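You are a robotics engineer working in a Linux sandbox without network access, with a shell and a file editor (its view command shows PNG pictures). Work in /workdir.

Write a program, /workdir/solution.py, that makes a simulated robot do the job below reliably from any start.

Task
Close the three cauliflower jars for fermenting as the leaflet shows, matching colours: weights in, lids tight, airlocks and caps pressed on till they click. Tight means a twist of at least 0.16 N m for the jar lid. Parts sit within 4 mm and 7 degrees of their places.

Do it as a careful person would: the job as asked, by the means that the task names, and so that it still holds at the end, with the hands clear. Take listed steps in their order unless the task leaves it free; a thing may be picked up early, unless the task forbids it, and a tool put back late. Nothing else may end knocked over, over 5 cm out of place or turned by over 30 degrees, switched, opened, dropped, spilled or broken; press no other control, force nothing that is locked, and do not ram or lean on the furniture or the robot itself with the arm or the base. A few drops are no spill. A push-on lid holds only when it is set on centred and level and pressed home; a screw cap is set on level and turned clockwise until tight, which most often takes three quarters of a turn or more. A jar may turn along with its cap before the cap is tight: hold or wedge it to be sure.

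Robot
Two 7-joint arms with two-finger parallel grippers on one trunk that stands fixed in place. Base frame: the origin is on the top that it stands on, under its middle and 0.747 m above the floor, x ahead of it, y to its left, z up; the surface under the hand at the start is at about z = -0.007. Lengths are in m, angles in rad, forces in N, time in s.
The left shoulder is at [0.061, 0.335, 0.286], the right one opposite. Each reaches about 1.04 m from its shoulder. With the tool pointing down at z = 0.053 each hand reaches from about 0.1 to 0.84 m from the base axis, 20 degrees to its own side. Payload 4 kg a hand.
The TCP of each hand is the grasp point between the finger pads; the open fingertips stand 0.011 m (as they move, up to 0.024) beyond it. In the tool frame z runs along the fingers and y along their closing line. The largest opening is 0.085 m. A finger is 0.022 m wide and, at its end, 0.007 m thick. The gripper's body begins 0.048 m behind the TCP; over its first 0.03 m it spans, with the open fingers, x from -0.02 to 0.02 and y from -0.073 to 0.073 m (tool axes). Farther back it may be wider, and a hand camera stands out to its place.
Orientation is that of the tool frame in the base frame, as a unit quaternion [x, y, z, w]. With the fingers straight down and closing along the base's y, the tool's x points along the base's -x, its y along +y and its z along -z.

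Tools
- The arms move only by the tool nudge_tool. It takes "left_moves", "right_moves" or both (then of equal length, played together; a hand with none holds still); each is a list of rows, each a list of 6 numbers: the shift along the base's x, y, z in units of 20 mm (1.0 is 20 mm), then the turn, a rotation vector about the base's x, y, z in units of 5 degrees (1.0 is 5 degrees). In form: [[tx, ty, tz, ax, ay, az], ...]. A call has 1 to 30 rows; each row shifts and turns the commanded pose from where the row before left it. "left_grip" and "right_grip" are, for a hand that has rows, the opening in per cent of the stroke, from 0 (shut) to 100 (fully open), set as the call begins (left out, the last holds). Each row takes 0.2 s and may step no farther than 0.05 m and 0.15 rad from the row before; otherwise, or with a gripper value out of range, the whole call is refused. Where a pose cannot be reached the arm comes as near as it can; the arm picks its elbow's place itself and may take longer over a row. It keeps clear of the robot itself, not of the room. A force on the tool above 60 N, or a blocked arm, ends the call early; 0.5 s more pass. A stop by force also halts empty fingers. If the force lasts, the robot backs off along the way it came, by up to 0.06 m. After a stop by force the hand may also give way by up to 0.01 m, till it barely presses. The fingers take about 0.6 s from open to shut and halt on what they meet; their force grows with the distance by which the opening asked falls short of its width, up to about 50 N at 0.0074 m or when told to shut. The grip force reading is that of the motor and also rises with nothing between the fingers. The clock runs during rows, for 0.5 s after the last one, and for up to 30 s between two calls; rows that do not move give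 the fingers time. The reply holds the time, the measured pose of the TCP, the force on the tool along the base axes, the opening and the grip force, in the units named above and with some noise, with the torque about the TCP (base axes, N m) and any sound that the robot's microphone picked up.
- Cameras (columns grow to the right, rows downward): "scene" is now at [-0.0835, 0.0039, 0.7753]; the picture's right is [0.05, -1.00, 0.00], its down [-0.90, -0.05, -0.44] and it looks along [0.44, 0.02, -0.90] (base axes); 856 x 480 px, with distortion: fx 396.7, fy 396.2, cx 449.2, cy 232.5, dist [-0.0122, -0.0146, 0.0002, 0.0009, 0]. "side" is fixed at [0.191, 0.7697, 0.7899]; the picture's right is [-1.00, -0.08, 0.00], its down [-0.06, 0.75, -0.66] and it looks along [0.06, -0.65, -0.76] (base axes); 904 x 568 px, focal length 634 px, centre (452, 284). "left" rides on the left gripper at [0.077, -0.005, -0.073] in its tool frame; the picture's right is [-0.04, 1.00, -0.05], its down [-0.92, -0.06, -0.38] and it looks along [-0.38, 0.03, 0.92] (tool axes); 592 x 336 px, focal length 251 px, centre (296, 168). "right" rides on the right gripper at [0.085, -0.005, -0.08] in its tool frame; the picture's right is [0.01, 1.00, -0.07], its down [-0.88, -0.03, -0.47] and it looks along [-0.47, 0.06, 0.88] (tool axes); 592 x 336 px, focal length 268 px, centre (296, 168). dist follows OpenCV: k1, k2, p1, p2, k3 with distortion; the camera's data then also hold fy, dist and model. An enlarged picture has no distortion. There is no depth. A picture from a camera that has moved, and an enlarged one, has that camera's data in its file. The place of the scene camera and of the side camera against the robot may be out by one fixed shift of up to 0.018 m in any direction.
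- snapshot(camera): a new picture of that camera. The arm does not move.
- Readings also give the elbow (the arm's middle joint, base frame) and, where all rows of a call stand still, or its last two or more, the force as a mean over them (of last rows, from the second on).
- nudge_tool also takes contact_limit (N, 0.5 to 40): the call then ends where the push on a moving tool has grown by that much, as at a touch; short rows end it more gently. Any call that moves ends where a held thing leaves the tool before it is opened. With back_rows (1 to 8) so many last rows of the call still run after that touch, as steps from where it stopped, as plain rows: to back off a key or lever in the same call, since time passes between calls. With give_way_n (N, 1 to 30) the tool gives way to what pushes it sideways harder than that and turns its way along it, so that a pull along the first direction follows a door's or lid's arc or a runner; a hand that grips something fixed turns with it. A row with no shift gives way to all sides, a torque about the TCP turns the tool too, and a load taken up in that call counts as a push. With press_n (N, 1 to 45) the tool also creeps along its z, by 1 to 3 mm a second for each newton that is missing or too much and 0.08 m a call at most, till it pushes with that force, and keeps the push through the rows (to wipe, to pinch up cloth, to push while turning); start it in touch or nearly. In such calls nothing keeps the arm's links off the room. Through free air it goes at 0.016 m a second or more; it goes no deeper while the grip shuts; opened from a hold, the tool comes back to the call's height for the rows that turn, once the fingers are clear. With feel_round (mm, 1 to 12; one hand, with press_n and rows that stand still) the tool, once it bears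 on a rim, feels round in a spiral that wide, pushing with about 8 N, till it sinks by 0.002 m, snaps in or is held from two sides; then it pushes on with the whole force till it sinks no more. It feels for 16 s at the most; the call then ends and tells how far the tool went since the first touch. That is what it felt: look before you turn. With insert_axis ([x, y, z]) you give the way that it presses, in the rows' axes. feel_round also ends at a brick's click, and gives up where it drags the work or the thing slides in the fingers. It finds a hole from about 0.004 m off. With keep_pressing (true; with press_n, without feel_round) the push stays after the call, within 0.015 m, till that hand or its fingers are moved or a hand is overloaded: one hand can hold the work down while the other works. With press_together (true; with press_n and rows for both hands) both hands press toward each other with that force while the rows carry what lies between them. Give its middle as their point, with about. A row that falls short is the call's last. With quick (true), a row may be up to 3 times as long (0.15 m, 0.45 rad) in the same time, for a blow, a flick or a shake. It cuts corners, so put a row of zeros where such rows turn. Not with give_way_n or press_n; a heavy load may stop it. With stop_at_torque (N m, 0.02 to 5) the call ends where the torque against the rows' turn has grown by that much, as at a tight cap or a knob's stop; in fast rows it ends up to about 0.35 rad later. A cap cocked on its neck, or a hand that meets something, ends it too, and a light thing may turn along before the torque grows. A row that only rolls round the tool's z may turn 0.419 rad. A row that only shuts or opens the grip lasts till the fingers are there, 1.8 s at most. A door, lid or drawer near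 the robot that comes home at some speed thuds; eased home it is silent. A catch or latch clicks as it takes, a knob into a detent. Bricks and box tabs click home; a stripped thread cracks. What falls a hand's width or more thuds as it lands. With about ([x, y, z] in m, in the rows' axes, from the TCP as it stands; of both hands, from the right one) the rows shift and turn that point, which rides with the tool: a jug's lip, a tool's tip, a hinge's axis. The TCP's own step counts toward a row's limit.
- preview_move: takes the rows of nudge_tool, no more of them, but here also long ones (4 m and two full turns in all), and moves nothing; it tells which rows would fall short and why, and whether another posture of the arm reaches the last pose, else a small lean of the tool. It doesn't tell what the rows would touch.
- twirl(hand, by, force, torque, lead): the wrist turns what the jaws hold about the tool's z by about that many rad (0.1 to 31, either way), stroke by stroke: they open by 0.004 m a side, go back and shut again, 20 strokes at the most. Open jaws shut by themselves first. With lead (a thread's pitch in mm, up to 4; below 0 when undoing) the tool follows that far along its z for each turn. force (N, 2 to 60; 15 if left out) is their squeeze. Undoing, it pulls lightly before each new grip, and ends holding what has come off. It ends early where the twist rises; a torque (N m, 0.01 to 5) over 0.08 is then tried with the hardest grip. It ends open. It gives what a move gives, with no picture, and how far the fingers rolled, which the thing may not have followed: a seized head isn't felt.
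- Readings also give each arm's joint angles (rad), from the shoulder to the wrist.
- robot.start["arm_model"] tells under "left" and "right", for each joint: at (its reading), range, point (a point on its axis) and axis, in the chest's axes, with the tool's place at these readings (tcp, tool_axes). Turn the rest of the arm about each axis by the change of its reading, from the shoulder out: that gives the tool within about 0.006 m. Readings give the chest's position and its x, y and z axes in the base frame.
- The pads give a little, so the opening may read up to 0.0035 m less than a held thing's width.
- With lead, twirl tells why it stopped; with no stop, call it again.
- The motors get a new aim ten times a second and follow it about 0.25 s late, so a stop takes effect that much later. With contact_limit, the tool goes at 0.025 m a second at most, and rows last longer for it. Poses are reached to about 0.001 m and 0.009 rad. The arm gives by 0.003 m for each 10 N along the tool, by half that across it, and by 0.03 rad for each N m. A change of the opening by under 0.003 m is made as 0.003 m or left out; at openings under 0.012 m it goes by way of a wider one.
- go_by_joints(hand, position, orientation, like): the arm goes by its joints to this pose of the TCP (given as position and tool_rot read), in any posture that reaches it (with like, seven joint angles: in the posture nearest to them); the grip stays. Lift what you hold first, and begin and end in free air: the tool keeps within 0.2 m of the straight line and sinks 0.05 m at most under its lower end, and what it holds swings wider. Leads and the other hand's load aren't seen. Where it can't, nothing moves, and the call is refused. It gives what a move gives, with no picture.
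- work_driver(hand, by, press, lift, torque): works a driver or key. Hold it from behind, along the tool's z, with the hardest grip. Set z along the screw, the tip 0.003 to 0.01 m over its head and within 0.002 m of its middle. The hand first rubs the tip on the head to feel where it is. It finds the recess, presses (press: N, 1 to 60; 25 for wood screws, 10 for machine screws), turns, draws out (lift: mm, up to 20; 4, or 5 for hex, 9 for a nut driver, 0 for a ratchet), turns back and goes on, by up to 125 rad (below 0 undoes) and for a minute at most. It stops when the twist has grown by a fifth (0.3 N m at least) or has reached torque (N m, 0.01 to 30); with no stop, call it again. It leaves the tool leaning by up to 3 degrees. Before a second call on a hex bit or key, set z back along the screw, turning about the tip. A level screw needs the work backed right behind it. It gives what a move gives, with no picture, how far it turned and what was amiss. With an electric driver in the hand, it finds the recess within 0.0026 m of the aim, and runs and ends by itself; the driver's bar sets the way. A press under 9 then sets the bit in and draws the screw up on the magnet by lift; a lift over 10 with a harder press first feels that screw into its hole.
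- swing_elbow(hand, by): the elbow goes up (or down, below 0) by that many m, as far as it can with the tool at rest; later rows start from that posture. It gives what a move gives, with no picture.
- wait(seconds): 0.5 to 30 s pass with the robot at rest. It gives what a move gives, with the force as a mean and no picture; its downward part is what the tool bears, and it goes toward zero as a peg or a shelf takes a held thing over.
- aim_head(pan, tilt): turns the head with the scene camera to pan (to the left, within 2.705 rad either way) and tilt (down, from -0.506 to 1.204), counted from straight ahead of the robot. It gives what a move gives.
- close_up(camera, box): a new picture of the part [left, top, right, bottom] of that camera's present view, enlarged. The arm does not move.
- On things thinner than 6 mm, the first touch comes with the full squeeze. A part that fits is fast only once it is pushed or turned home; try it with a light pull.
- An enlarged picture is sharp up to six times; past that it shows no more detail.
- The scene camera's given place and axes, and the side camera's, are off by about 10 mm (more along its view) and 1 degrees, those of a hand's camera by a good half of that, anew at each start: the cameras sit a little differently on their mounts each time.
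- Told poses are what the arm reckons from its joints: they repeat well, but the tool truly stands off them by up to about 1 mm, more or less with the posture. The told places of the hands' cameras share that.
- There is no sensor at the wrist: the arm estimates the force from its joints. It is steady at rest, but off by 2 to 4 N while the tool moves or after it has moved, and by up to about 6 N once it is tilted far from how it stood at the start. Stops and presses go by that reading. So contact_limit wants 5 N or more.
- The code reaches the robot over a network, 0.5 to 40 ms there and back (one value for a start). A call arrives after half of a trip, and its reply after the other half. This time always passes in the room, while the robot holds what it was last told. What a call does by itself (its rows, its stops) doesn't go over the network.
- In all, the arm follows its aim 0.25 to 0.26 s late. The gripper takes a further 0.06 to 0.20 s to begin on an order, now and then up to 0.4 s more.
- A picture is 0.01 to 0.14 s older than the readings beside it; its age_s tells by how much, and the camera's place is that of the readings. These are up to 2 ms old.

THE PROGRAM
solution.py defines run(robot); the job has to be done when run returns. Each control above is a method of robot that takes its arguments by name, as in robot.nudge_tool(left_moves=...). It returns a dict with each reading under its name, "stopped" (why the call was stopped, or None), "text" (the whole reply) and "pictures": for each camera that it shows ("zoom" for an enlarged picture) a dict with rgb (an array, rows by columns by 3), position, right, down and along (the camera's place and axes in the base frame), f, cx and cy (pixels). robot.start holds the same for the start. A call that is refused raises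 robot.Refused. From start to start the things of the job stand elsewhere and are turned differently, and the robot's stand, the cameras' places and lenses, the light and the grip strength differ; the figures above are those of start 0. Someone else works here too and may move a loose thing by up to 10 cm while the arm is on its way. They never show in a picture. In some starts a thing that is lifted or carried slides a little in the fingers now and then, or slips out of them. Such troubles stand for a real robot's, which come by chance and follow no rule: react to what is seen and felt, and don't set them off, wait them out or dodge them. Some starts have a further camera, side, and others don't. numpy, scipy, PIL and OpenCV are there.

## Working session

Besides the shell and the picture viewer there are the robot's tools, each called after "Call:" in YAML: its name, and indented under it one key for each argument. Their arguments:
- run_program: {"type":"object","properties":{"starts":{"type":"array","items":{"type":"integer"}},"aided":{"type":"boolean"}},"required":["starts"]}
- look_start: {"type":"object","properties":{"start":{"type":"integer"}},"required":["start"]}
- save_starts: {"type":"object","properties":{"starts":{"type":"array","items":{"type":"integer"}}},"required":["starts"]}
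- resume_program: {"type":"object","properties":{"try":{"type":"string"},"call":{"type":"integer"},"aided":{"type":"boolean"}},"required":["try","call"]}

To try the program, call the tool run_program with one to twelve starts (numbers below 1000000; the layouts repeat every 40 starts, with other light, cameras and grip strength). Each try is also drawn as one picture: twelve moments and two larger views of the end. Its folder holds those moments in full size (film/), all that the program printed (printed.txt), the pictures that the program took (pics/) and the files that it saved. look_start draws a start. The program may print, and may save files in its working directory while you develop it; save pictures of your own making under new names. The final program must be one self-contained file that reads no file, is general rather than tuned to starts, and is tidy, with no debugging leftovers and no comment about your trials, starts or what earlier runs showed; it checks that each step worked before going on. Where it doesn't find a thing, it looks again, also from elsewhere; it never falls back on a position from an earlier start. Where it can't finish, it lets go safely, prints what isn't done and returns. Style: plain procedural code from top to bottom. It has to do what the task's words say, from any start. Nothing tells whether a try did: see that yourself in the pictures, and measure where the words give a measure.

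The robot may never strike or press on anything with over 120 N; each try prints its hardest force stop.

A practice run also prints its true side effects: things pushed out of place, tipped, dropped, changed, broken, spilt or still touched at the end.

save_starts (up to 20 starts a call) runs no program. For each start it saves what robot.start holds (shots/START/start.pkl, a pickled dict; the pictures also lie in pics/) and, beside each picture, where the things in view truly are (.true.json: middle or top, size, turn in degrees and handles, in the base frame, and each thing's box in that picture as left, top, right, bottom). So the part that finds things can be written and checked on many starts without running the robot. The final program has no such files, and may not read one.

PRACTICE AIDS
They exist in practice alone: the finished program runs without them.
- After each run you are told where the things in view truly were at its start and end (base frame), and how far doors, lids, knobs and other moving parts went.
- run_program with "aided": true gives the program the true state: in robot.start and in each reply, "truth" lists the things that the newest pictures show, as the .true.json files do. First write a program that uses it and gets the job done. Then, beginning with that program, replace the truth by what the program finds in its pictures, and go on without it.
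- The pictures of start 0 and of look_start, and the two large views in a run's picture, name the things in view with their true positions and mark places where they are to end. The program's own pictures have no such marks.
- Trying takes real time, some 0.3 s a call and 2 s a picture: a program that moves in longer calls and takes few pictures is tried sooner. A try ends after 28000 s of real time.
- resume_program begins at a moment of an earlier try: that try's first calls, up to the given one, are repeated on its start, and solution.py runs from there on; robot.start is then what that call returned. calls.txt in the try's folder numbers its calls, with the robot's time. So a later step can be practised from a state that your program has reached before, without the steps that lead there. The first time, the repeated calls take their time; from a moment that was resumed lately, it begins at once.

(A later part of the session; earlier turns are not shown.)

```bash
cd /workdir; python3 dev/dig.py 016
```

```text
== 016_start4
  airlock yellow  240 533.6 grasp right to move at [ 402.7 -143.6 30.6] lean 0 open 0.085 cost 3.4 cpu 0.9
  airlock yellow  277 594.8 hold airlock d [-0.2 0.4 3.2] [-0.3 2.4 -0.1] m0.74 t2/1 e[-1.4 1.7 -2.5] w 0.0307
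  airlock purple  312 659.2 hold airlock d [-2.7 -0.1 0.6] [ 0.6 1.6 -0.6] m0.83 t2/1 e[-2. 1.7 -2.1] w 0.0304
  cap yellow  354 734.5 grasp left to move at [200.3 230.9 33.8] lean 21 open 0.054 cost 2.1 cpu 0.1
  cap yellow  372 759.8 check cap d [-2.2 2.9 0. ] m0.94 t0/0 e[ 2.2 -6.2 1. ]
  cap yellow  374 760.6 check FAILED cap m0.94 t0/0 e[ 34.2 -86.2 1. ]
  cap yellow  374 760.6 TROUBLE cap yellow the cap isn't where it should be ['fit_part', 'pick', 'close_on', 'check']
  cap red  464 898.2 END cpu 36
  twirl [9.2, 9.3, 8.9] snap [33, 22, 33, 33, 22, 22]
== 016_start5
  weight yellow  129 258.3 hold weight d [ 1. -0.3 4.4] [ 0.3 2.7 -0.1] m0.73 t3/2 e[-0.1 0.6 -0.5] w 0.0144
  weight yellow  131 259.3 nudge_tool right [368.7 54.9 176.6] F [ 2.5 1.7 -1.4] w 0.0 stopped in row 2 (right hand): the held thing left the tool; the commanded pose is now the measured one
  weight yellow  131 259.3 TROUBLE weight yellow stopped in row 2 (right hand): the held thing left the tool; the commanded pose is now the measured one ['fit_part', 'set_on', 'reach']
  weight yellow  145 288.7 grasp left to move at [373.8 53.1 159.3] lean 7 open 0.031 cost 1.2 cpu 0.1
  weight yellow  148 295.5 check weight d [2. 4.7 0. ] m0.43 t7/0 e[ 14.3 87.1 128.4]
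  weight yellow  150 296.3 check FAILED weight m0.43 t7/0 e[ 14.3 87.1 128.4]
  weight yellow  150 296.3 TROUBLE weight yellow the weight isn't where it should be ['fit_part', 'pick', 'close_on', 'check']
  weight purple  181 350.6 check FAILED weight m0.64 t0/0 e[-41.8 -34.3 -0.2]
  weight purple  181 350.6 TROUBLE weight purple the weight isn't where it should be ['fit_part', 'pick', 'close_on', 'check']
  lid purple  252 517.4 grasp right to move at [ 439.3 -142.2 24.7] lean 11 open 0.071 cost 1.3 cpu 0.1
  airlock yellow  319 702.5 grasp right across at [ 446.4 -336.4 36.2] lean 20 open 0.039 cost 3.7 cpu 0.6
  airlock purple  355 755.6 grasp right to move at [ 503.6 -309.1 22.9] lean 2 open 0.085 cost 3.8 cpu 0.6
  airlock purple  374 802.1 check airlock d [ 0.6 -3.2 0. ] m0.61 t90/90 e[-0.5 -2.1 1.7]
  airlock purple  376 802.9 check airlock d [ 0. -0.2 0. ] m0.60 t90/90 e[-0.5 -2.3 1.7]
  airlock purple  381 811.6 hold airlock d [-2.3 -0.6 3.6] [ 0.3 0.3 -0.3] m0.73 t45/46 e[ 0.3 0.8 -1.4] w 0.031
  airlock red  412 860.4 REFUSED go_by_joints it found no way there; nothing moved
  cap red  511 992.1 check airlock d [-0.9 3.8 0. ] m0.82 t0/0 e[ 0.5 -0.1 -0.2]
  cap red  525 1012.1 END cpu 44
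  twirl [9.3, 9.3, 9.5] snap [33, 33, 33, 22, 22, 33]
== 016_start6
  airlock yellow  266 578.7 hold airlock d [-0.1 0.1 0.1] [-0. 0. 0.] m0.55 t45/44 e[ 0.6 -2. -0.5] w 0.0304
  cap red  424 844.4 END cpu 31
  twirl [9.3, 9.3, 9.5] snap [33, 22, 33, 22, 33, 33]
== 016_start7
  airlock yellow  249 549.6 REFUSED go_by_joints it found no way there; nothing moved
  cap red  406 775.0 END cpu 31
  twirl [9.3, 9.6, 9.2] snap [45, 22, 33, 22, 22, 22]
== 016_start8
  weight yellow  117 236.8 grasp left to move at [197.5 298.1 37.7] lean 21 open 0.031 cost 2.1 cpu 0.1
  weight yellow  121 241.9 check weight d [-0.4 -0.1 0. ] m0.83 t0/0 e[-1.9 -0.7 0.4]
  weight red  171 301.6 grasp left to move at [232.5 353.9 37.7] lean 21 open 0.031 cost 2.1 cpu 0.1
  weight red  191 327.0 check weight d [-0.3 0.6 0. ] m0.85 t0/0 e[-2. -0.9 0.4]
  airlock yellow  283 579.8 grasp right to move at [ 445.1 -238. 25.2] lean 1 open 0.085 cost 3.4 cpu 0.8
  airlock yellow  303 609.6 check airlock d [6.3 7.9 0. ] m0.77 t90/90 e[ 1.3 0.5 -0.8]
  airlock red  370 712.2 grasp right to move at [ 480. -363.2 25.2] lean 0 open 0.085 cost 3.4 cpu 0.6
  cap red  495 895.5 END cpu 33
  twirl [9.3, 9.3, 8.9] snap [33, 33, 33, 22, 22, 33]
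== 016_start9
  weight red  156 273.2 grasp right to move at [ 217. -403.1 38.8] lean 21 open 0.031 cost 2.1 cpu 0.1
  airlock red  331 652.2 grasp right to move at [ 389.2 -420.7 27.7] lean 1 open 0.085 cost 3.5 cpu 0.4
  airlock red  357 697.3 hold airlock d [-2.2 -0.2 3. ] [-0.5 -0.6 0.7] m0.75 t45/45 e[0.5 1.6 0.1] w 0.0305
  cap purple  404 758.0 grasp right to move at [ 241.7 -287.4 29.7] lean 21 open 0.054 cost 2.1 cpu 0.1
  cap red  445 811.9 grasp right to move at [ 216.7 -249.8 29.7] lean 21 open 0.054 cost 2.1 cpu 0.1
  cap red  484 861.5 END cpu 33
  twirl [9.2, 8.9, 9.1] snap [33, 33, 22, 22, 22, 22]
== 016_start11
  jar red  110 233.7 nudge_tool left [430.8 359.2 222.4] F [0.5 0.5 0. ] w 0.0492 heard: thud
  jar red  111 234.3 go_by_joints left [430.3 359.1 222.4] F [ 0.8 -0.1 -0.1] w 0.0 stopped (left hand): the held thing left the tool; the commanded pose is now the measured one stopped (left hand): the held thing left t
  jar red  111 234.3 TROUBLE jar red stopped (left hand): the held thing left the tool; the commanded pose is now the measured one ['fit_part', 'set_on', 'travel', 'go_to']
  jar red  124 261.4 found missing [('jar', ['red'])]
  jar red  136 284.8 found missing [('jar', ['red'])]
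  jar red  148 310.1 found missing [('jar', ['red'])]
  jar red  161 349.5 found missing [('jar', ['red'])]
  jar red  161 349.5 END cpu 48
  twirl [] snap []
== 016_start12
  weight purple  137 261.4 grasp left to move at [195.2 305.4 44.2] lean 28 open 0.031 cost 2.5 cpu 0.1
  weight red  169 304.3 grasp left to move at [191.6 368.7 44.2] lean 28 open 0.031 cost 2.4 cpu 0.1
  airlock yellow  301 624.2 hold airlock d [-0.4 0.1 2.9] [ 0.7 2.2 -0.4] m0.86 t2/0 e[-1.2 1.1 -3. ] w 0.0303
  airlock purple  311 636.9 grasp right to move at [ 438.1 -284.4 31.8] lean 1 open 0.085 cost 3.6 cpu 0.5
  cap red  456 852.6 check airlock d [-3. 2.4 0. ] m0.81 t0/0 e[-0.1 0.4 -0.2]
  cap red  469 870.5 END cpu 32
  twirl [9.1, 8.9, 8.9] snap [22, 22, 33, 22, 22, 22]
check airlock 56 match [0.57 0.57 0.58 0.78] err [0.9 2.2 2.4]
check cap 46 match [0.74 0.79 0.79 0.85] err [0.8 1.7 6.6]
check holder 23 match [0.88 0.9  0.9  0.93] err [0.7 1.8 1.8]
check jar 67 match [0.46 0.54 0.56 0.68] err [0.8 1.7 1.8]
check lid 64 match [0.73 0.76 0.77 0.88] err [0.7 1.9 1.9]
check weight 28 match [0.43 0.67 0.69 0.77] err [ 1.   2.2 88.3]
hold airlock 61 match [0.55 0.68 0.69 0.75] err [0.7 2.2 2.6]
hold cap 21 match [0.82 0.85 0.85 0.88] err [0.9 1.7 1.9]
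hold jar 23 match [0.43 0.46 0.47 0.54] err [0.8 1.4 1.9]
hold lid 21 match [0.84 0.85 0.85 0.87] err [1.  1.3 1.9]
hold weight 22 match [0.54 0.57 0.58 0.65] err [0.6 1.7 1.8]
```

```bash
cd /workdir && ls && wc -l src/*.py && cat build.sh && cat src/10_base.py src/20_shapes.py
```

```text
all.txt
build.sh
dev
pics
runs
shots
solution.py
src
start0
tmp
tools_truth.py
   80 src/10_base.py
  179 src/20_shapes.py
   37 src/30_view.py
   91 src/32_calib.py
  104 src/34_fit.py
   41 src/35_colour.py
  182 src/36_find.py
  171 src/40_arms.py
  113 src/50_survey.py
  111 src/60_plan.py
  147 src/70_handle.py
  161 src/80_job.py
 1417 total
#!/bin/sh
# build.sh [dev]: joins the sources into solution.py
cd /workdir
if [ "$1" = dev ]; then cat src/[0-9]*.py dev/trace.py $2 > solution.py; else cat src/[0-9]*.py > solution.py; fi
python3 -c "exec(open('solution.py').read())" && wc -l solution.py
"""Close three cauliflower jars for fermenting, as the leaflet shows.

The hand cameras are calibrated from a survey of the table. The parts are found by
matching their known outlines to the edges in the pictures. Then the jars go into
the holder and take their weights, lids, airlocks and caps, colour by colour.
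"""
import functools
import itertools
import re

import cv2
import numpy as np
from scipy.optimize import least_squares, linear_sum_assignment
from scipy.spatial.transform import Rotation

UP = np.array([0.0, 0.0, 1.0])
SIDE = {"left": 1, "right": -1}
OTHER = {"left": "right", "right": "left"}
COLOURS = ("yellow", "purple", "red")

# What the program knows at present: the robot, its last readings, the corrections of
# the cameras, the height of the table and the things on it.
state = {}


class Trouble(Exception):
    """A step has not worked."""


# ---------------------------------------------------------------- geometry

def rot(vector):
    return Rotation.from_rotvec(np.array(vector, float)).as_matrix()


def rotvec(matrix):
    return Rotation.from_matrix(matrix).as_rotvec()


def norm(vector):
    return np.linalg.norm(vector, axis=-1)


def unit(vector):
    vector = np.asarray(vector, float)
    return vector / np.maximum(norm(vector), 1e-12)[..., None]


def wrap(angle, period=2 * np.pi):
    return (angle + period / 2) % period - period / 2


def heading(vector):
    return np.arctan2(vector[1], vector[0])


def level(angle):
    """The horizontal unit vector of that heading."""
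    return np.array([np.cos(angle), np.sin(angle), 0.0])


def swing(a, b):
    """The shortest turn from direction a to direction b, as a rotation vector."""
    across = np.cross(a, b)
    if norm(across) < 1e-9:
        return np.zeros(3) if np.dot(a, b) > 0 else np.pi * unit(np.cross(a, [0.6, 0.7, 0.4]))
    return unit(across) * np.arctan2(norm(across), np.dot(a, b))


def frame(z, x):
    """Axes with this z, and with their x as near to the given one as can be."""
    z = unit(z)
    y = unit(np.cross(z, x))
    return np.column_stack([np.cross(y, z), y, z])


def slant(axis):
    """The angle between a direction and straight up."""
    return np.arccos(np.clip(axis[2], -1, 1))



# ---------------------------------------------------------------- shapes

def prism(half_x, half_y, foot, top, x=0.0, y=0.0, corner=0.0):
    """An upright block: its middle, its half sizes and the radius of its upright edges."""
    return np.array([x, y, (foot + top) / 2]), np.array([half_x, half_y, (top - foot) / 2]), corner


def tube(radius, foot, top, x=0.0, y=0.0):
    return prism(radius, radius, foot, top, x, y, radius)


BOARD, BEVEL = 0.008, 0.0002
POCKETS = dict(zip(COLOURS, (-0.088, 0.0, 0.088)))

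# The bodies of the things, each about the middle of its foot, and the flat marks on them.
BODIES = {
    "holder": [prism(0.13425, 0.04525, 0, 0.036)],
    "jar": [prism(0.029, 0.029, 0.004, 0.079, corner=0.009), tube(0.023, 0.087, 0.11)],
    "weight": [tube(0.019, 0, 0.0075), tube(0.0075, 0.0075, 0.02)],
    "lid": [tube(0.0275, 0, 0.019), tube(0.011, 0.019, 0.031)],
    "airlock": [tube(0.00475, 0, 0.013), tube(0.0155, 0.018, 0.0375), tube(0.0155, 0.0375, 0.069)],
    "cap": [tube(0.019, 0, 0.013)],
    "small board": [prism(0.1, 0.127, 0, BOARD)],
    "large board": [prism(0.123, 0.127, 0, BOARD)],
    "stands": [tube(0.011, BOARD, 0.028, x, 0.0905) for x in POCKETS.values()],
    "press": [tube(0.004, 0.027, 0.25, x) for x in (-0.097, 0.097)] + [prism(0.125, 0.081, 0, 0.027, corner=0.004)],
}
MARKS = {
    "holder": [prism(0.0305, 0.0305, 0.036, 0.036, x) for x in POCKETS.values()]
              + [prism(0.025, 0.0045, 0.036, 0.036, x, -0.038) for x in POCKETS.values()],
    "jar": [tube(0.0203, 0.11, 0.11)],
    "stands": [tube(0.006, 0.028, 0.028, x, 0.0905) for x in POCKETS.values()],
    "press": [tube(0.075, 0.027, 0.027)],
}
# The small parts are bevelled, so their edges are given one by one: radius and height in mm.
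RINGS = {
    "weight": [(18.8, 2), (18.7, 7.4), (7.3, 8.1), (6.7, 20)],
    "lid": [(27.6, 0.4), (26.7, 18.8), (10.8, 19.2), (10.9, 30.8)],
    "airlock": [(3.6, 0.2), (4.9, 13.2), (9.8, 13.3), (15.5, 18.2), (15.4, 37.5), (15.3, 68.7)],
    "cap": [(18.8, 0.3), (17.8, 12.9)],
}
LABEL = np.array([[0.029, -0.018, 0.029], [0.029, 0.018, 0.029], [0.029, 0.018, 0.043], [0.029, -0.018, 0.043]])


def make_thing(kind, position, axes, colour=None):
    return {"kind": kind, "colour": colour, "pos": np.array(position, float), "axes": np.array(axes, float)}


def point_on(thing, height):
    """The point on a thing's axis at that height over its foot."""
    return thing["pos"] + height * thing["axes"][:, 2]


def length_of(kind):
    middle, half, _ = BODIES[kind][-1]
    return middle[2] + half[2]


def middle_of(thing):
    return point_on(thing, length_of(thing["kind"]) / 2)


def placed(prisms, position, axes):
    """Solids in the base frame: middle, axes, half sizes and corner radius."""
    return [(position + axes @ middle, axes, half, corner) for middle, half, corner in prisms]


def solids_of(things):
    return [solid for thing in things for solid in placed(BODIES[thing["kind"]], thing["pos"], thing["axes"])]


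def fingertip(width):
    """How far the fingertips stand beyond the TCP at that opening."""
    return np.sqrt(0.057 ** 2 - (width / 2 - 0.0052) ** 2) - 0.0324


def fingers(width):
    """The fingers and their linkage in the tool's frame."""
    tip, half = fingertip(width), width / 2
    knuckle = min(half + 0.04, 0.075)
    return [part for side in (-1, 1) for part in (
        prism(0.011, 0.0035, tip - 0.0375, tip, 0, side * (half + 0.0035)),
        prism(0.011, 0.0065, tip - 0.04, tip - 0.006, 0, side * (half + 0.0065)),
        prism(0.02, (knuckle - half) / 2, -0.05, tip - 0.04, 0, side * (knuckle + half) / 2))]


# The rest of the hand: palm, camera with its bracket, camera module and wrist.
HAND_BODY = [prism(0.02, 0.06, -0.08, -0.048), prism(0.079, 0.022, -0.125, -0.072, 0.025),
             prism(0.062, 0.048, -0.165, -0.125, 0.022), tube(0.045, -0.35, -0.075)]


@functools.cache
def hand_dots(width):
    """Points all through the hand at that opening, in the tool's frame."""
    clouds = []
    for parts, step in ((fingers(width), (0.007, 0.007, 0.015)), (HAND_BODY, (0.015, 0.015, 0.06))):
        for middle, half, corner in parts:
            grid = np.array(list(itertools.product(*(np.linspace(-h, h, int(2 * h / s) + 2) for h, s in zip(half, step)))))
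            clouds.append(middle + (grid[norm(grid[:, :2]) < corner + 0.003] if corner else grid))
    return np.vstack(clouds)


def distance_to(solids, points):
    """The distance of each point from the nearest solid; below 0 inside one."""
    nearest = np.full(points.shape[:-1], 1.0)
    for middle, axes, half, corner in solids:
        x, y, z = np.moveaxis(np.abs((points - middle) @ axes) - half + [corner, corner, 0], -1, 0)
        flat = np.hypot(np.maximum(x, 0), np.maximum(y, 0)) + np.minimum(np.maximum(x, y), 0) - corner
        full = np.hypot(np.maximum(flat, 0), np.maximum(z, 0)) + np.minimum(np.maximum(flat, z), 0)
        nearest = np.minimum(nearest, full)
    return nearest


def hidden(points, eye, solids, grow):
    """Which points the solids, grown by that much, hide from the eye."""
    result = np.zeros(len(points), bool)
    centre = points.mean(0)
    spread, sight = norm(points - centre).max(), eye - centre
    for middle, axes, half, corner in solids:
        share = np.clip((middle - centre) @ sight / (sight @ sight), 0, 1)
        if norm(centre + share * sight - middle) > spread + norm(half) + grow:
            continue
        start, way = (points - middle) @ axes, (eye - points) @ axes + 1e-9
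        ends = np.array([-half - grow - start, half + grow - start]) / way
        enter, leave = ends.min(0).max(1), ends.max(0).min(1)
        if corner >= half[0]:
            square = norm(way[:, :2]) ** 2
            nearest = -(start[:, :2] * way[:, :2]).sum(1) / square
            chord = np.sqrt(np.maximum(nearest ** 2 - (norm(start[:, :2]) ** 2 - (corner + grow) ** 2) / square, 0))
            enter, leave = np.maximum(enter, nearest - chord), np.minimum(leave, nearest + chord)
        result |= np.maximum(enter, 0) < np.minimum(leave, 0.9)
    return result


def rim(middle, half, corner, inset=0.0):
    """The closed line round a prism at half its height."""
    angles = np.radians(np.arange(0.5, 361, 1.0))
    outward = np.column_stack([np.cos(angles), np.sin(angles), 0 * angles])
    return middle + np.sign(outward) * (half - corner) + outward * max(corner - inset, 1e-6)


def dots(line, step):
    """Evenly spaced rows of point and direction along a line."""
    run = np.r_[0, np.cumsum(norm(np.diff(line, axis=0)))]
    count = int(np.clip(run[-1] / step, 2, 80))
    stops = (np.arange(count) + 0.5) / count * run[-1]
    before, at, after = (np.column_stack([np.interp(stops + lag, run, column) for column in line.T])
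                         for lag in (-3e-4, 0, 3e-4))
    return np.hstack([at, unit(after - before)])


@functools.cache
def fixed_edges(kind):
    """The edges of a kind of thing that are the same from wherever it is seen."""
    lines = [rim(*mark) for mark in MARKS.get(kind, [])]
    lines += [rim(*tube(radius, height, height)) / 1000 for radius, height in RINGS.get(kind, [])]
    for middle, half, corner in [] if kind in RINGS else BODIES[kind]:
        lines += [rim(middle, half, corner, BEVEL) + end * (half[2] - BEVEL) * UP for end in (-1, 1)]
    if kind == "jar":
        lines += [LABEL[[0, 1, 2, 3, 0]] @ rot(UP * k * np.pi / 2) for k in range(4)]
    return np.vstack([dots(line, 0.003) for line in lines])


def edges(thing, eye, others=()):
    """Points and directions of the edges of a thing that the eye sees past the other solids."""
    rows = [fixed_edges(thing["kind"])]
    own_eye = (eye - thing["pos"]) @ thing["axes"]
    for middle, half, corner in BODIES[thing["kind"]]:
        line, sight = rim(middle, half, corner), middle - own_eye
        if norm(sight[:2]) > 2 * norm(half[:2]):
            bearings = wrap(heading((line - own_eye).T) - heading(sight))
            rows += [dots(line[k] + np.outer([-1, 1], half[2] * UP), 0.003 * norm(sight) / norm(sight[:2]))
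                     for k in (bearings.argmin(), bearings.argmax())]
    rows = np.vstack(rows)
    points, directions = thing["pos"] + rows[:, :3] @ thing["axes"].T, rows[:, 3:] @ thing["axes"].T
    seen = ~hidden(points, eye, solids_of([thing]), -2 * BEVEL) & ~hidden(points, eye, others, 0.001)
    return points[seen], directions[seen]
```

```bash
cd /workdir && cat src/30_view.py src/32_calib.py src/34_fit.py src/35_colour.py
```

```text
# ---------------------------------------------------------------- pictures

def make_view(picture, hand, tcp, tool, width):
    """A picture of a hand camera with all that is needed to measure in it."""
    axes = np.column_stack([picture["right"], picture["down"], picture["along"]])
    # In these tones a change of colour counts for more than a shadow, in bright and dim light alike.
    tones = 1.5 * np.log(cv2.GaussianBlur(picture["rgb"].astype(np.float32), (0, 0), 0.8) / 180 + 1 / 3)
    tones -= 0.5 * tones.mean(2, keepdims=True)
    view = {"hand": hand, "rgb": picture["rgb"], "tones": tones, "f": picture["f"],
            "centre": np.array([picture["cx"], picture["cy"]]) - 0.5,
            "cover": placed(fingers(width), tcp, tool),
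            "told": (np.array(picture["position"], float), Rotation.from_matrix(axes).as_matrix())}
    correct(view)
    return view


def correct(view):
    origin, axes = view["told"]
    mount = state["mount"][view["hand"]]
    view["o"], view["R"] = origin + axes @ mount[:3], axes @ rot(mount[3:])


def project(view, points):
    local = (points - view["o"]) @ view["R"]
    return local[..., :2] / np.maximum(local[..., 2:], 1e-3) * view["f"] + view["centre"]


def inside(view, pixels, margin=2):
    height, width = view["rgb"].shape[:2]
    return np.all((pixels >= margin) & (pixels <= [width - 1 - margin, height - 1 - margin]), axis=-1)


def sample(image, pixels):
    """The image's values at these pixels, which come as rows by columns by 2."""
    return cv2.remap(image, pixels.astype(np.float32), None, cv2.INTER_LINEAR, borderMode=cv2.BORDER_REPLICATE)

# ---------------------------------------------------------------- calibration

def features(view):
    """Rays (in the camera's axes) and descriptors of the corners and spots in a view."""
    grey = np.log(cv2.cvtColor(view["rgb"], cv2.COLOR_RGB2GRAY).astype(np.float32) + 10)
    grey = np.clip(128 + 160 * (grey - cv2.GaussianBlur(grey, (0, 0), 20)), 0, 255).astype(np.uint8)
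    sift = cv2.SIFT_create(1500, contrastThreshold=0.015, enable_precise_upscale=True)
    keys, descriptors = sift.detectAndCompute(grey, None)
    if len(keys) < 2:
        return np.tile(UP, (2, 1)), np.zeros((2, 128), np.float32)
    flat = (np.array([key.pt for key in keys]) - view["centre"]) / view["f"]
    rays = unit(np.column_stack([flat, np.ones(len(flat))]))
    return rays, np.sqrt(descriptors / (descriptors.sum(1, keepdims=True) + 1e-6))


def feature_tracks(views, found, tolerance):
    """Rows (track, view, feature) of the features that are seen in several views."""
    parent = {}

    def root(node):
        while parent.setdefault(node, node) != node:
            node = parent[node]
        return node

    rays = [own @ view["R"].T for view, (own, _) in zip(views, found)]
    for i, j in itertools.combinations(range(len(views)), 2):
        baseline = views[j]["o"] - views[i]["o"]
        if norm(baseline) < 0.03:
            continue
        likeness = found[i][1] @ found[j][1].T
        likeness[np.abs(unit(np.cross(rays[i], baseline)) @ rays[j].T) > tolerance] = 0
        rows, best, back = np.arange(len(likeness)), likeness.argmax(1), likeness.argmax(0)
        first = 1 - likeness[rows, best]
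        likeness[rows, best] = 0
        good = (first < 0.1) & (first < 0.56 * (1 - likeness.max(1))) & (back[best] == rows)
        for a, b in zip(rows[good], best[good]):
            parent[root((i, a))] = root((j, b))
    tracks = {}
    for node in list(parent):
        tracks.setdefault(root(node), []).append(node)
    tracks = [track for track in tracks.values() if len({i for i, _ in track}) == len(track)]
    return np.array([(k, i, a) for k, track in enumerate(tracks) for i, a in track], int).reshape(-1, 3)


def triangulate(views, track, seen_in, rays):
    """The tracks' points, each sighting's miss in pixels and its distance."""
    origins = np.array([view["o"] for view in views])[seen_in]
    axes = np.array([view["R"] for view in views])[seen_in]
    focal = np.array([view["f"] for view in views])[seen_in]
    along = np.einsum("nij,nj->ni", axes, rays)
    across = np.eye(3) - along[:, :, None] * along[:, None, :]
    starts = np.flatnonzero(np.diff(track, prepend=-1))
    left = np.add.reduceat(across, starts) + 1e-9 * np.eye(3)
    right = np.add.reduceat(np.einsum("nij,nj->ni", across, origins), starts)
    points = np.linalg.solve(left, right[..., None])[..., 0]
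    local = np.einsum("nij,ni->nj", axes, points[track] - origins)
    miss = (local[:, :2] / local[:, 2:] - rays[:, :2] / rays[:, 2:]) * focal[:, None]
    return points, miss, local[:, 2]


def calibrate(views):
    """Find how both hand cameras truly sit on their mounts; give the points seen in the room."""
    found = [features(view) for view in views]
    spread = np.tile([0.01] * 3 + [0.02] * 3, 2)

    def apply(values):
        state["mount"] = {"left": values[:6], "right": values[6:]}
        for view in views:
            correct(view)

    values = np.zeros(12)
    for tolerance in (0.05, 0.006):
        rows = feature_tracks(views, found, tolerance)
        if len(rows) < 200:
            raise Trouble("the hand cameras show too little to calibrate them")
        rays = np.array([found[i][0][a] for _, i, a in rows])
        for scale in (3.0, 1.0, 0.35):
            points, miss, distance = triangulate(views, rows[:, 0], rows[:, 1], rays)
            worst = np.zeros(len(points))
            np.maximum.at(worst, rows[:, 0], norm(miss) + 100 * ((distance < 0.16) | (distance > 1.2)))
            keep = (worst < 4 * scale)[rows[:, 0]]

            def misses(trial):
                apply(trial)
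                return np.r_[triangulate(views, rows[:, 0], rows[:, 1], rays)[1][keep].ravel(), 0.3 * trial / spread]

            values = least_squares(misses, values, loss="cauchy", f_scale=scale, x_scale=0.01, max_nfev=12).x
            apply(values)
    return points[(worst < 1.0) & (np.bincount(rows[:, 0]) > 2)]



# ---------------------------------------------------------------- fitting a thing to the pictures

FAINT = 0.022  # the change of tone from pixel to pixel at which an edge counts half


def edge_field(tones):
    """For each pixel, how clear an edge it is on (0 to 1), at twice the angle of the edge's normal."""
    across, down = (cv2.Sobel(tones, cv2.CV_32F, k, 1 - k, scale=1 / 8) for k in (1, 0))
    aa, dd, ad = (cv2.transform(a * b, np.ones((1, 3))) for a, b in ((across, across), (down, down), (across, down)))
    return cv2.merge([aa - dd, 2 * ad]) / (aa + dd + FAINT ** 2)[..., None]


def nearest_views(views, point, count):
    """The nearest views that have the point in sight."""
    showing = [view for view in views if inside(view, project(view, point), 10)
               and not hidden(point[None], view["o"], view["cover"], 0.003)[0]]
    return sorted(showing, key=lambda view: norm(view["o"] - point))[:count]


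def sightings(thing, views, others):
    """Each view that shows enough of the thing, with the edges that it shows."""
    found = []
    for view in views:
        if inside(view, project(view, middle_of(thing)), -80):
            points, directions = edges(thing, view["o"], others + view["cover"])
            shown = inside(view, project(view, points), 4)
            if shown.sum() >= 15:
                found.append((view, points[shown], directions[shown]))
    return found


def agreement(view, points, directions):
    """How well the view's edges run along these lines, from -1 to 1 for each point."""
    if "field" not in view:
        view["field"] = edge_field(view["tones"])
    pixels = project(view, points)
    x, y = np.moveaxis(unit(project(view, points + 1e-4 * directions) - pixels), -1, 0)
    field = sample(view["field"], pixels)
    return (field[..., 0] * (y * y - x * x) - field[..., 1] * 2 * x * y) * inside(view, pixels)


def match(thing, views, others):
    """The share of the thing's edges that the views confirm."""
    marks = [agreement(view, points[None], directions)[0] for view, points, directions in sightings(thing, views, others)]
    return float(np.concatenate(marks).mean()) if marks else 0.0


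def shifted(thing, pivot, change):
    turn = rot(change[3:])
    return {**thing, "pos": pivot + change[:3] + turn @ (thing["pos"] - pivot), "axes": turn @ thing["axes"]}


def slack(shift, turn, axes=np.eye(3)):
    """How far a pose may be out along and about these axes, as a matrix of six changes of pose."""
    return np.kron(np.eye(2), axes) * np.r_[np.ones(3) * shift, np.ones(3) * turn]


def search(thing, views, others, pivot, spread, rounds=4):
    """Try many poses within the spread round the pivot, closing in on the one that matches best."""
    dice, best, top = np.random.default_rng(0), np.zeros(6), 0.0
    for width in 0.55 ** np.arange(rounds):
        trials = best + width * np.vstack([np.zeros(6), dice.normal(size=(250, 6))])
        changes = trials @ spread.T
        turns = np.swapaxes(rot(changes[:, 3:]) @ rot(changes[0, 3:]).T, 1, 2)
        seen, marks = sightings(shifted(thing, pivot, changes[0]), views, others), [np.zeros((len(trials), 1))]
        for view, points, directions in seen:
            pick = dice.permutation(len(points))[:300 // len(seen)]
            moved = (points[pick] - pivot - changes[0, :3]) @ turns + pivot + changes[:, None, :3]
            marks.append(agreement(view, moved, directions[pick] @ turns))
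        marks = np.hstack(marks).mean(1) - 0.002 * norm(trials) ** 2
        best, top = trials[marks.argmax()], marks.max()
    return {**shifted(thing, pivot, spread @ best), "match": top}


def refine(thing, views, others, spread, reach=0.003):
    """Draw the thing's edges onto the nearest edges in the views."""
    start, pivot, change = thing, middle_of(thing), np.zeros(6)
    steps = np.arange(-8, 9)
    for reach in reach * np.array([1, 1, 0.6, 0.4, 0.3]):
        rows, misses = [np.eye(6)], [-change]
        for view, points, directions in sightings(thing, views, others):
            pixels = project(view, points)
            along = unit(project(view, points + 1e-4 * directions) - pixels)
            normal = along[:, ::-1] * [1, -1]
            scale = view["f"] / ((pivot - view["o"]) @ view["R"][:, 2])
            span = max(reach * scale, 1.2)
            pace = max(span / 4, 0.6)
            line = pixels[:, None] + pace * steps[:, None] * normal[:, None]
            tones = sum(sample(view["tones"], line + side * along[:, None]) for side in (-1, 0, 1)) / 3
            slope = norm(tones[:, 2:] - tones[:, :-2]) / (2 * min(pace, 1.2))
            before, at, after = slope[:, :-2], slope[:, 1:-1], slope[:, 2:]
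            offset = pace * (steps[2:-2] + 0.5 * (after - before) / np.maximum(2 * at - before - after, 1e-9))
            worth = ((at >= before) & (at > after)) * at ** 2 / (at ** 2 + FAINT ** 2) * np.exp(-(offset / span) ** 2)
            pick = np.arange(len(points)), worth.argmax(1)
            weight = np.sqrt(worth[pick]) / max(1.5, 0.001 * scale)
            arm = points - pivot - (spread @ change)[:3]
            moves = [project(view, points + 1e-3 * (column[:3] + np.cross(column[3:], arm))) for column in spread.T]
            rows.append(((np.array(moves) - pixels) * normal).sum(2).T * 1e3 * weight[:, None])
            misses.append(np.clip(offset[pick], -99, 99) * weight)
        change = change + np.linalg.lstsq(np.vstack(rows), np.concatenate(misses), rcond=None)[0]
        thing = shifted(start, pivot, spread @ change)
    return {**thing, "match": match(thing, views, others)}


# ---------------------------------------------------------------- colours

HUES = {"yellow": (47, 23, 0.36), "purple": (300, 48, 0.14), "red": (5, 23, 0.36)}  # middle, range, least saturation
TINTS = {"yellow": (1, 1, -2), "purple": (1, -3, 2), "red": (2, -1, -1)}
PAINT = {"weight": (0.013, 0.007), "lid": (0.021, 0.012), "airlock": (0.007, 0.027), "cap": (0.011, 0.007)}


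def hsv(shades):
    """Hue in degrees and saturation of an array of RGB shades."""
    flat = cv2.cvtColor(np.asarray(shades, np.float32).reshape(1, -1, 3), cv2.COLOR_RGB2HSV)
    return np.moveaxis(flat.reshape(np.shape(shades)), -1, 0)[:2]


def unlike(colour, shades):
    """How far the shades are from that colour (none stands for white); from 1 on they are of another."""
    hue, saturation = hsv(shades)
    if colour is None:
        return (saturation / 0.33) ** 4
    middle, scope, least = HUES[colour]
    return np.maximum(np.abs(wrap(hue - middle, 360)) / scope, least / (saturation + 0.01)) ** 4


def shade_of(thing, views, others):
    """The shade of a part's body, or of a jar's labels."""
    if thing["kind"] == "jar":
        label = np.array([[0.0295, y, z] for y in np.linspace(-0.016, 0.016, 7) for z in (0.031, 0.036, 0.041)])
        spots, others = np.vstack([label @ rot(UP * k * np.pi / 2) for k in range(4)]), others + solids_of([thing])
    else:
        radius, height = PAINT[thing["kind"]]
        spots = np.array([radius * level(k * np.pi / 6) + height * UP for k in range(12)])
    points, shades = thing["pos"] + spots @ thing["axes"].T, [np.ones((1, 3))]
    for view in views:
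        pixels = project(view, points)
        shown = inside(view, pixels) & ~hidden(points, view["o"], others + view["cover"], 0.0)
        if thing["kind"] == "jar":
            shown &= (unit(view["o"] - points) @ thing["axes"] * np.round(spots / 0.04) * [1, 1, 0]).sum(1) > 0.15
        shades.append(sample(view["rgb"], pixels[None])[0][shown] + 1.0)
    shades = np.vstack(shades)
    return np.median(shades / shades.max(1, keepdims=True), axis=0)
```

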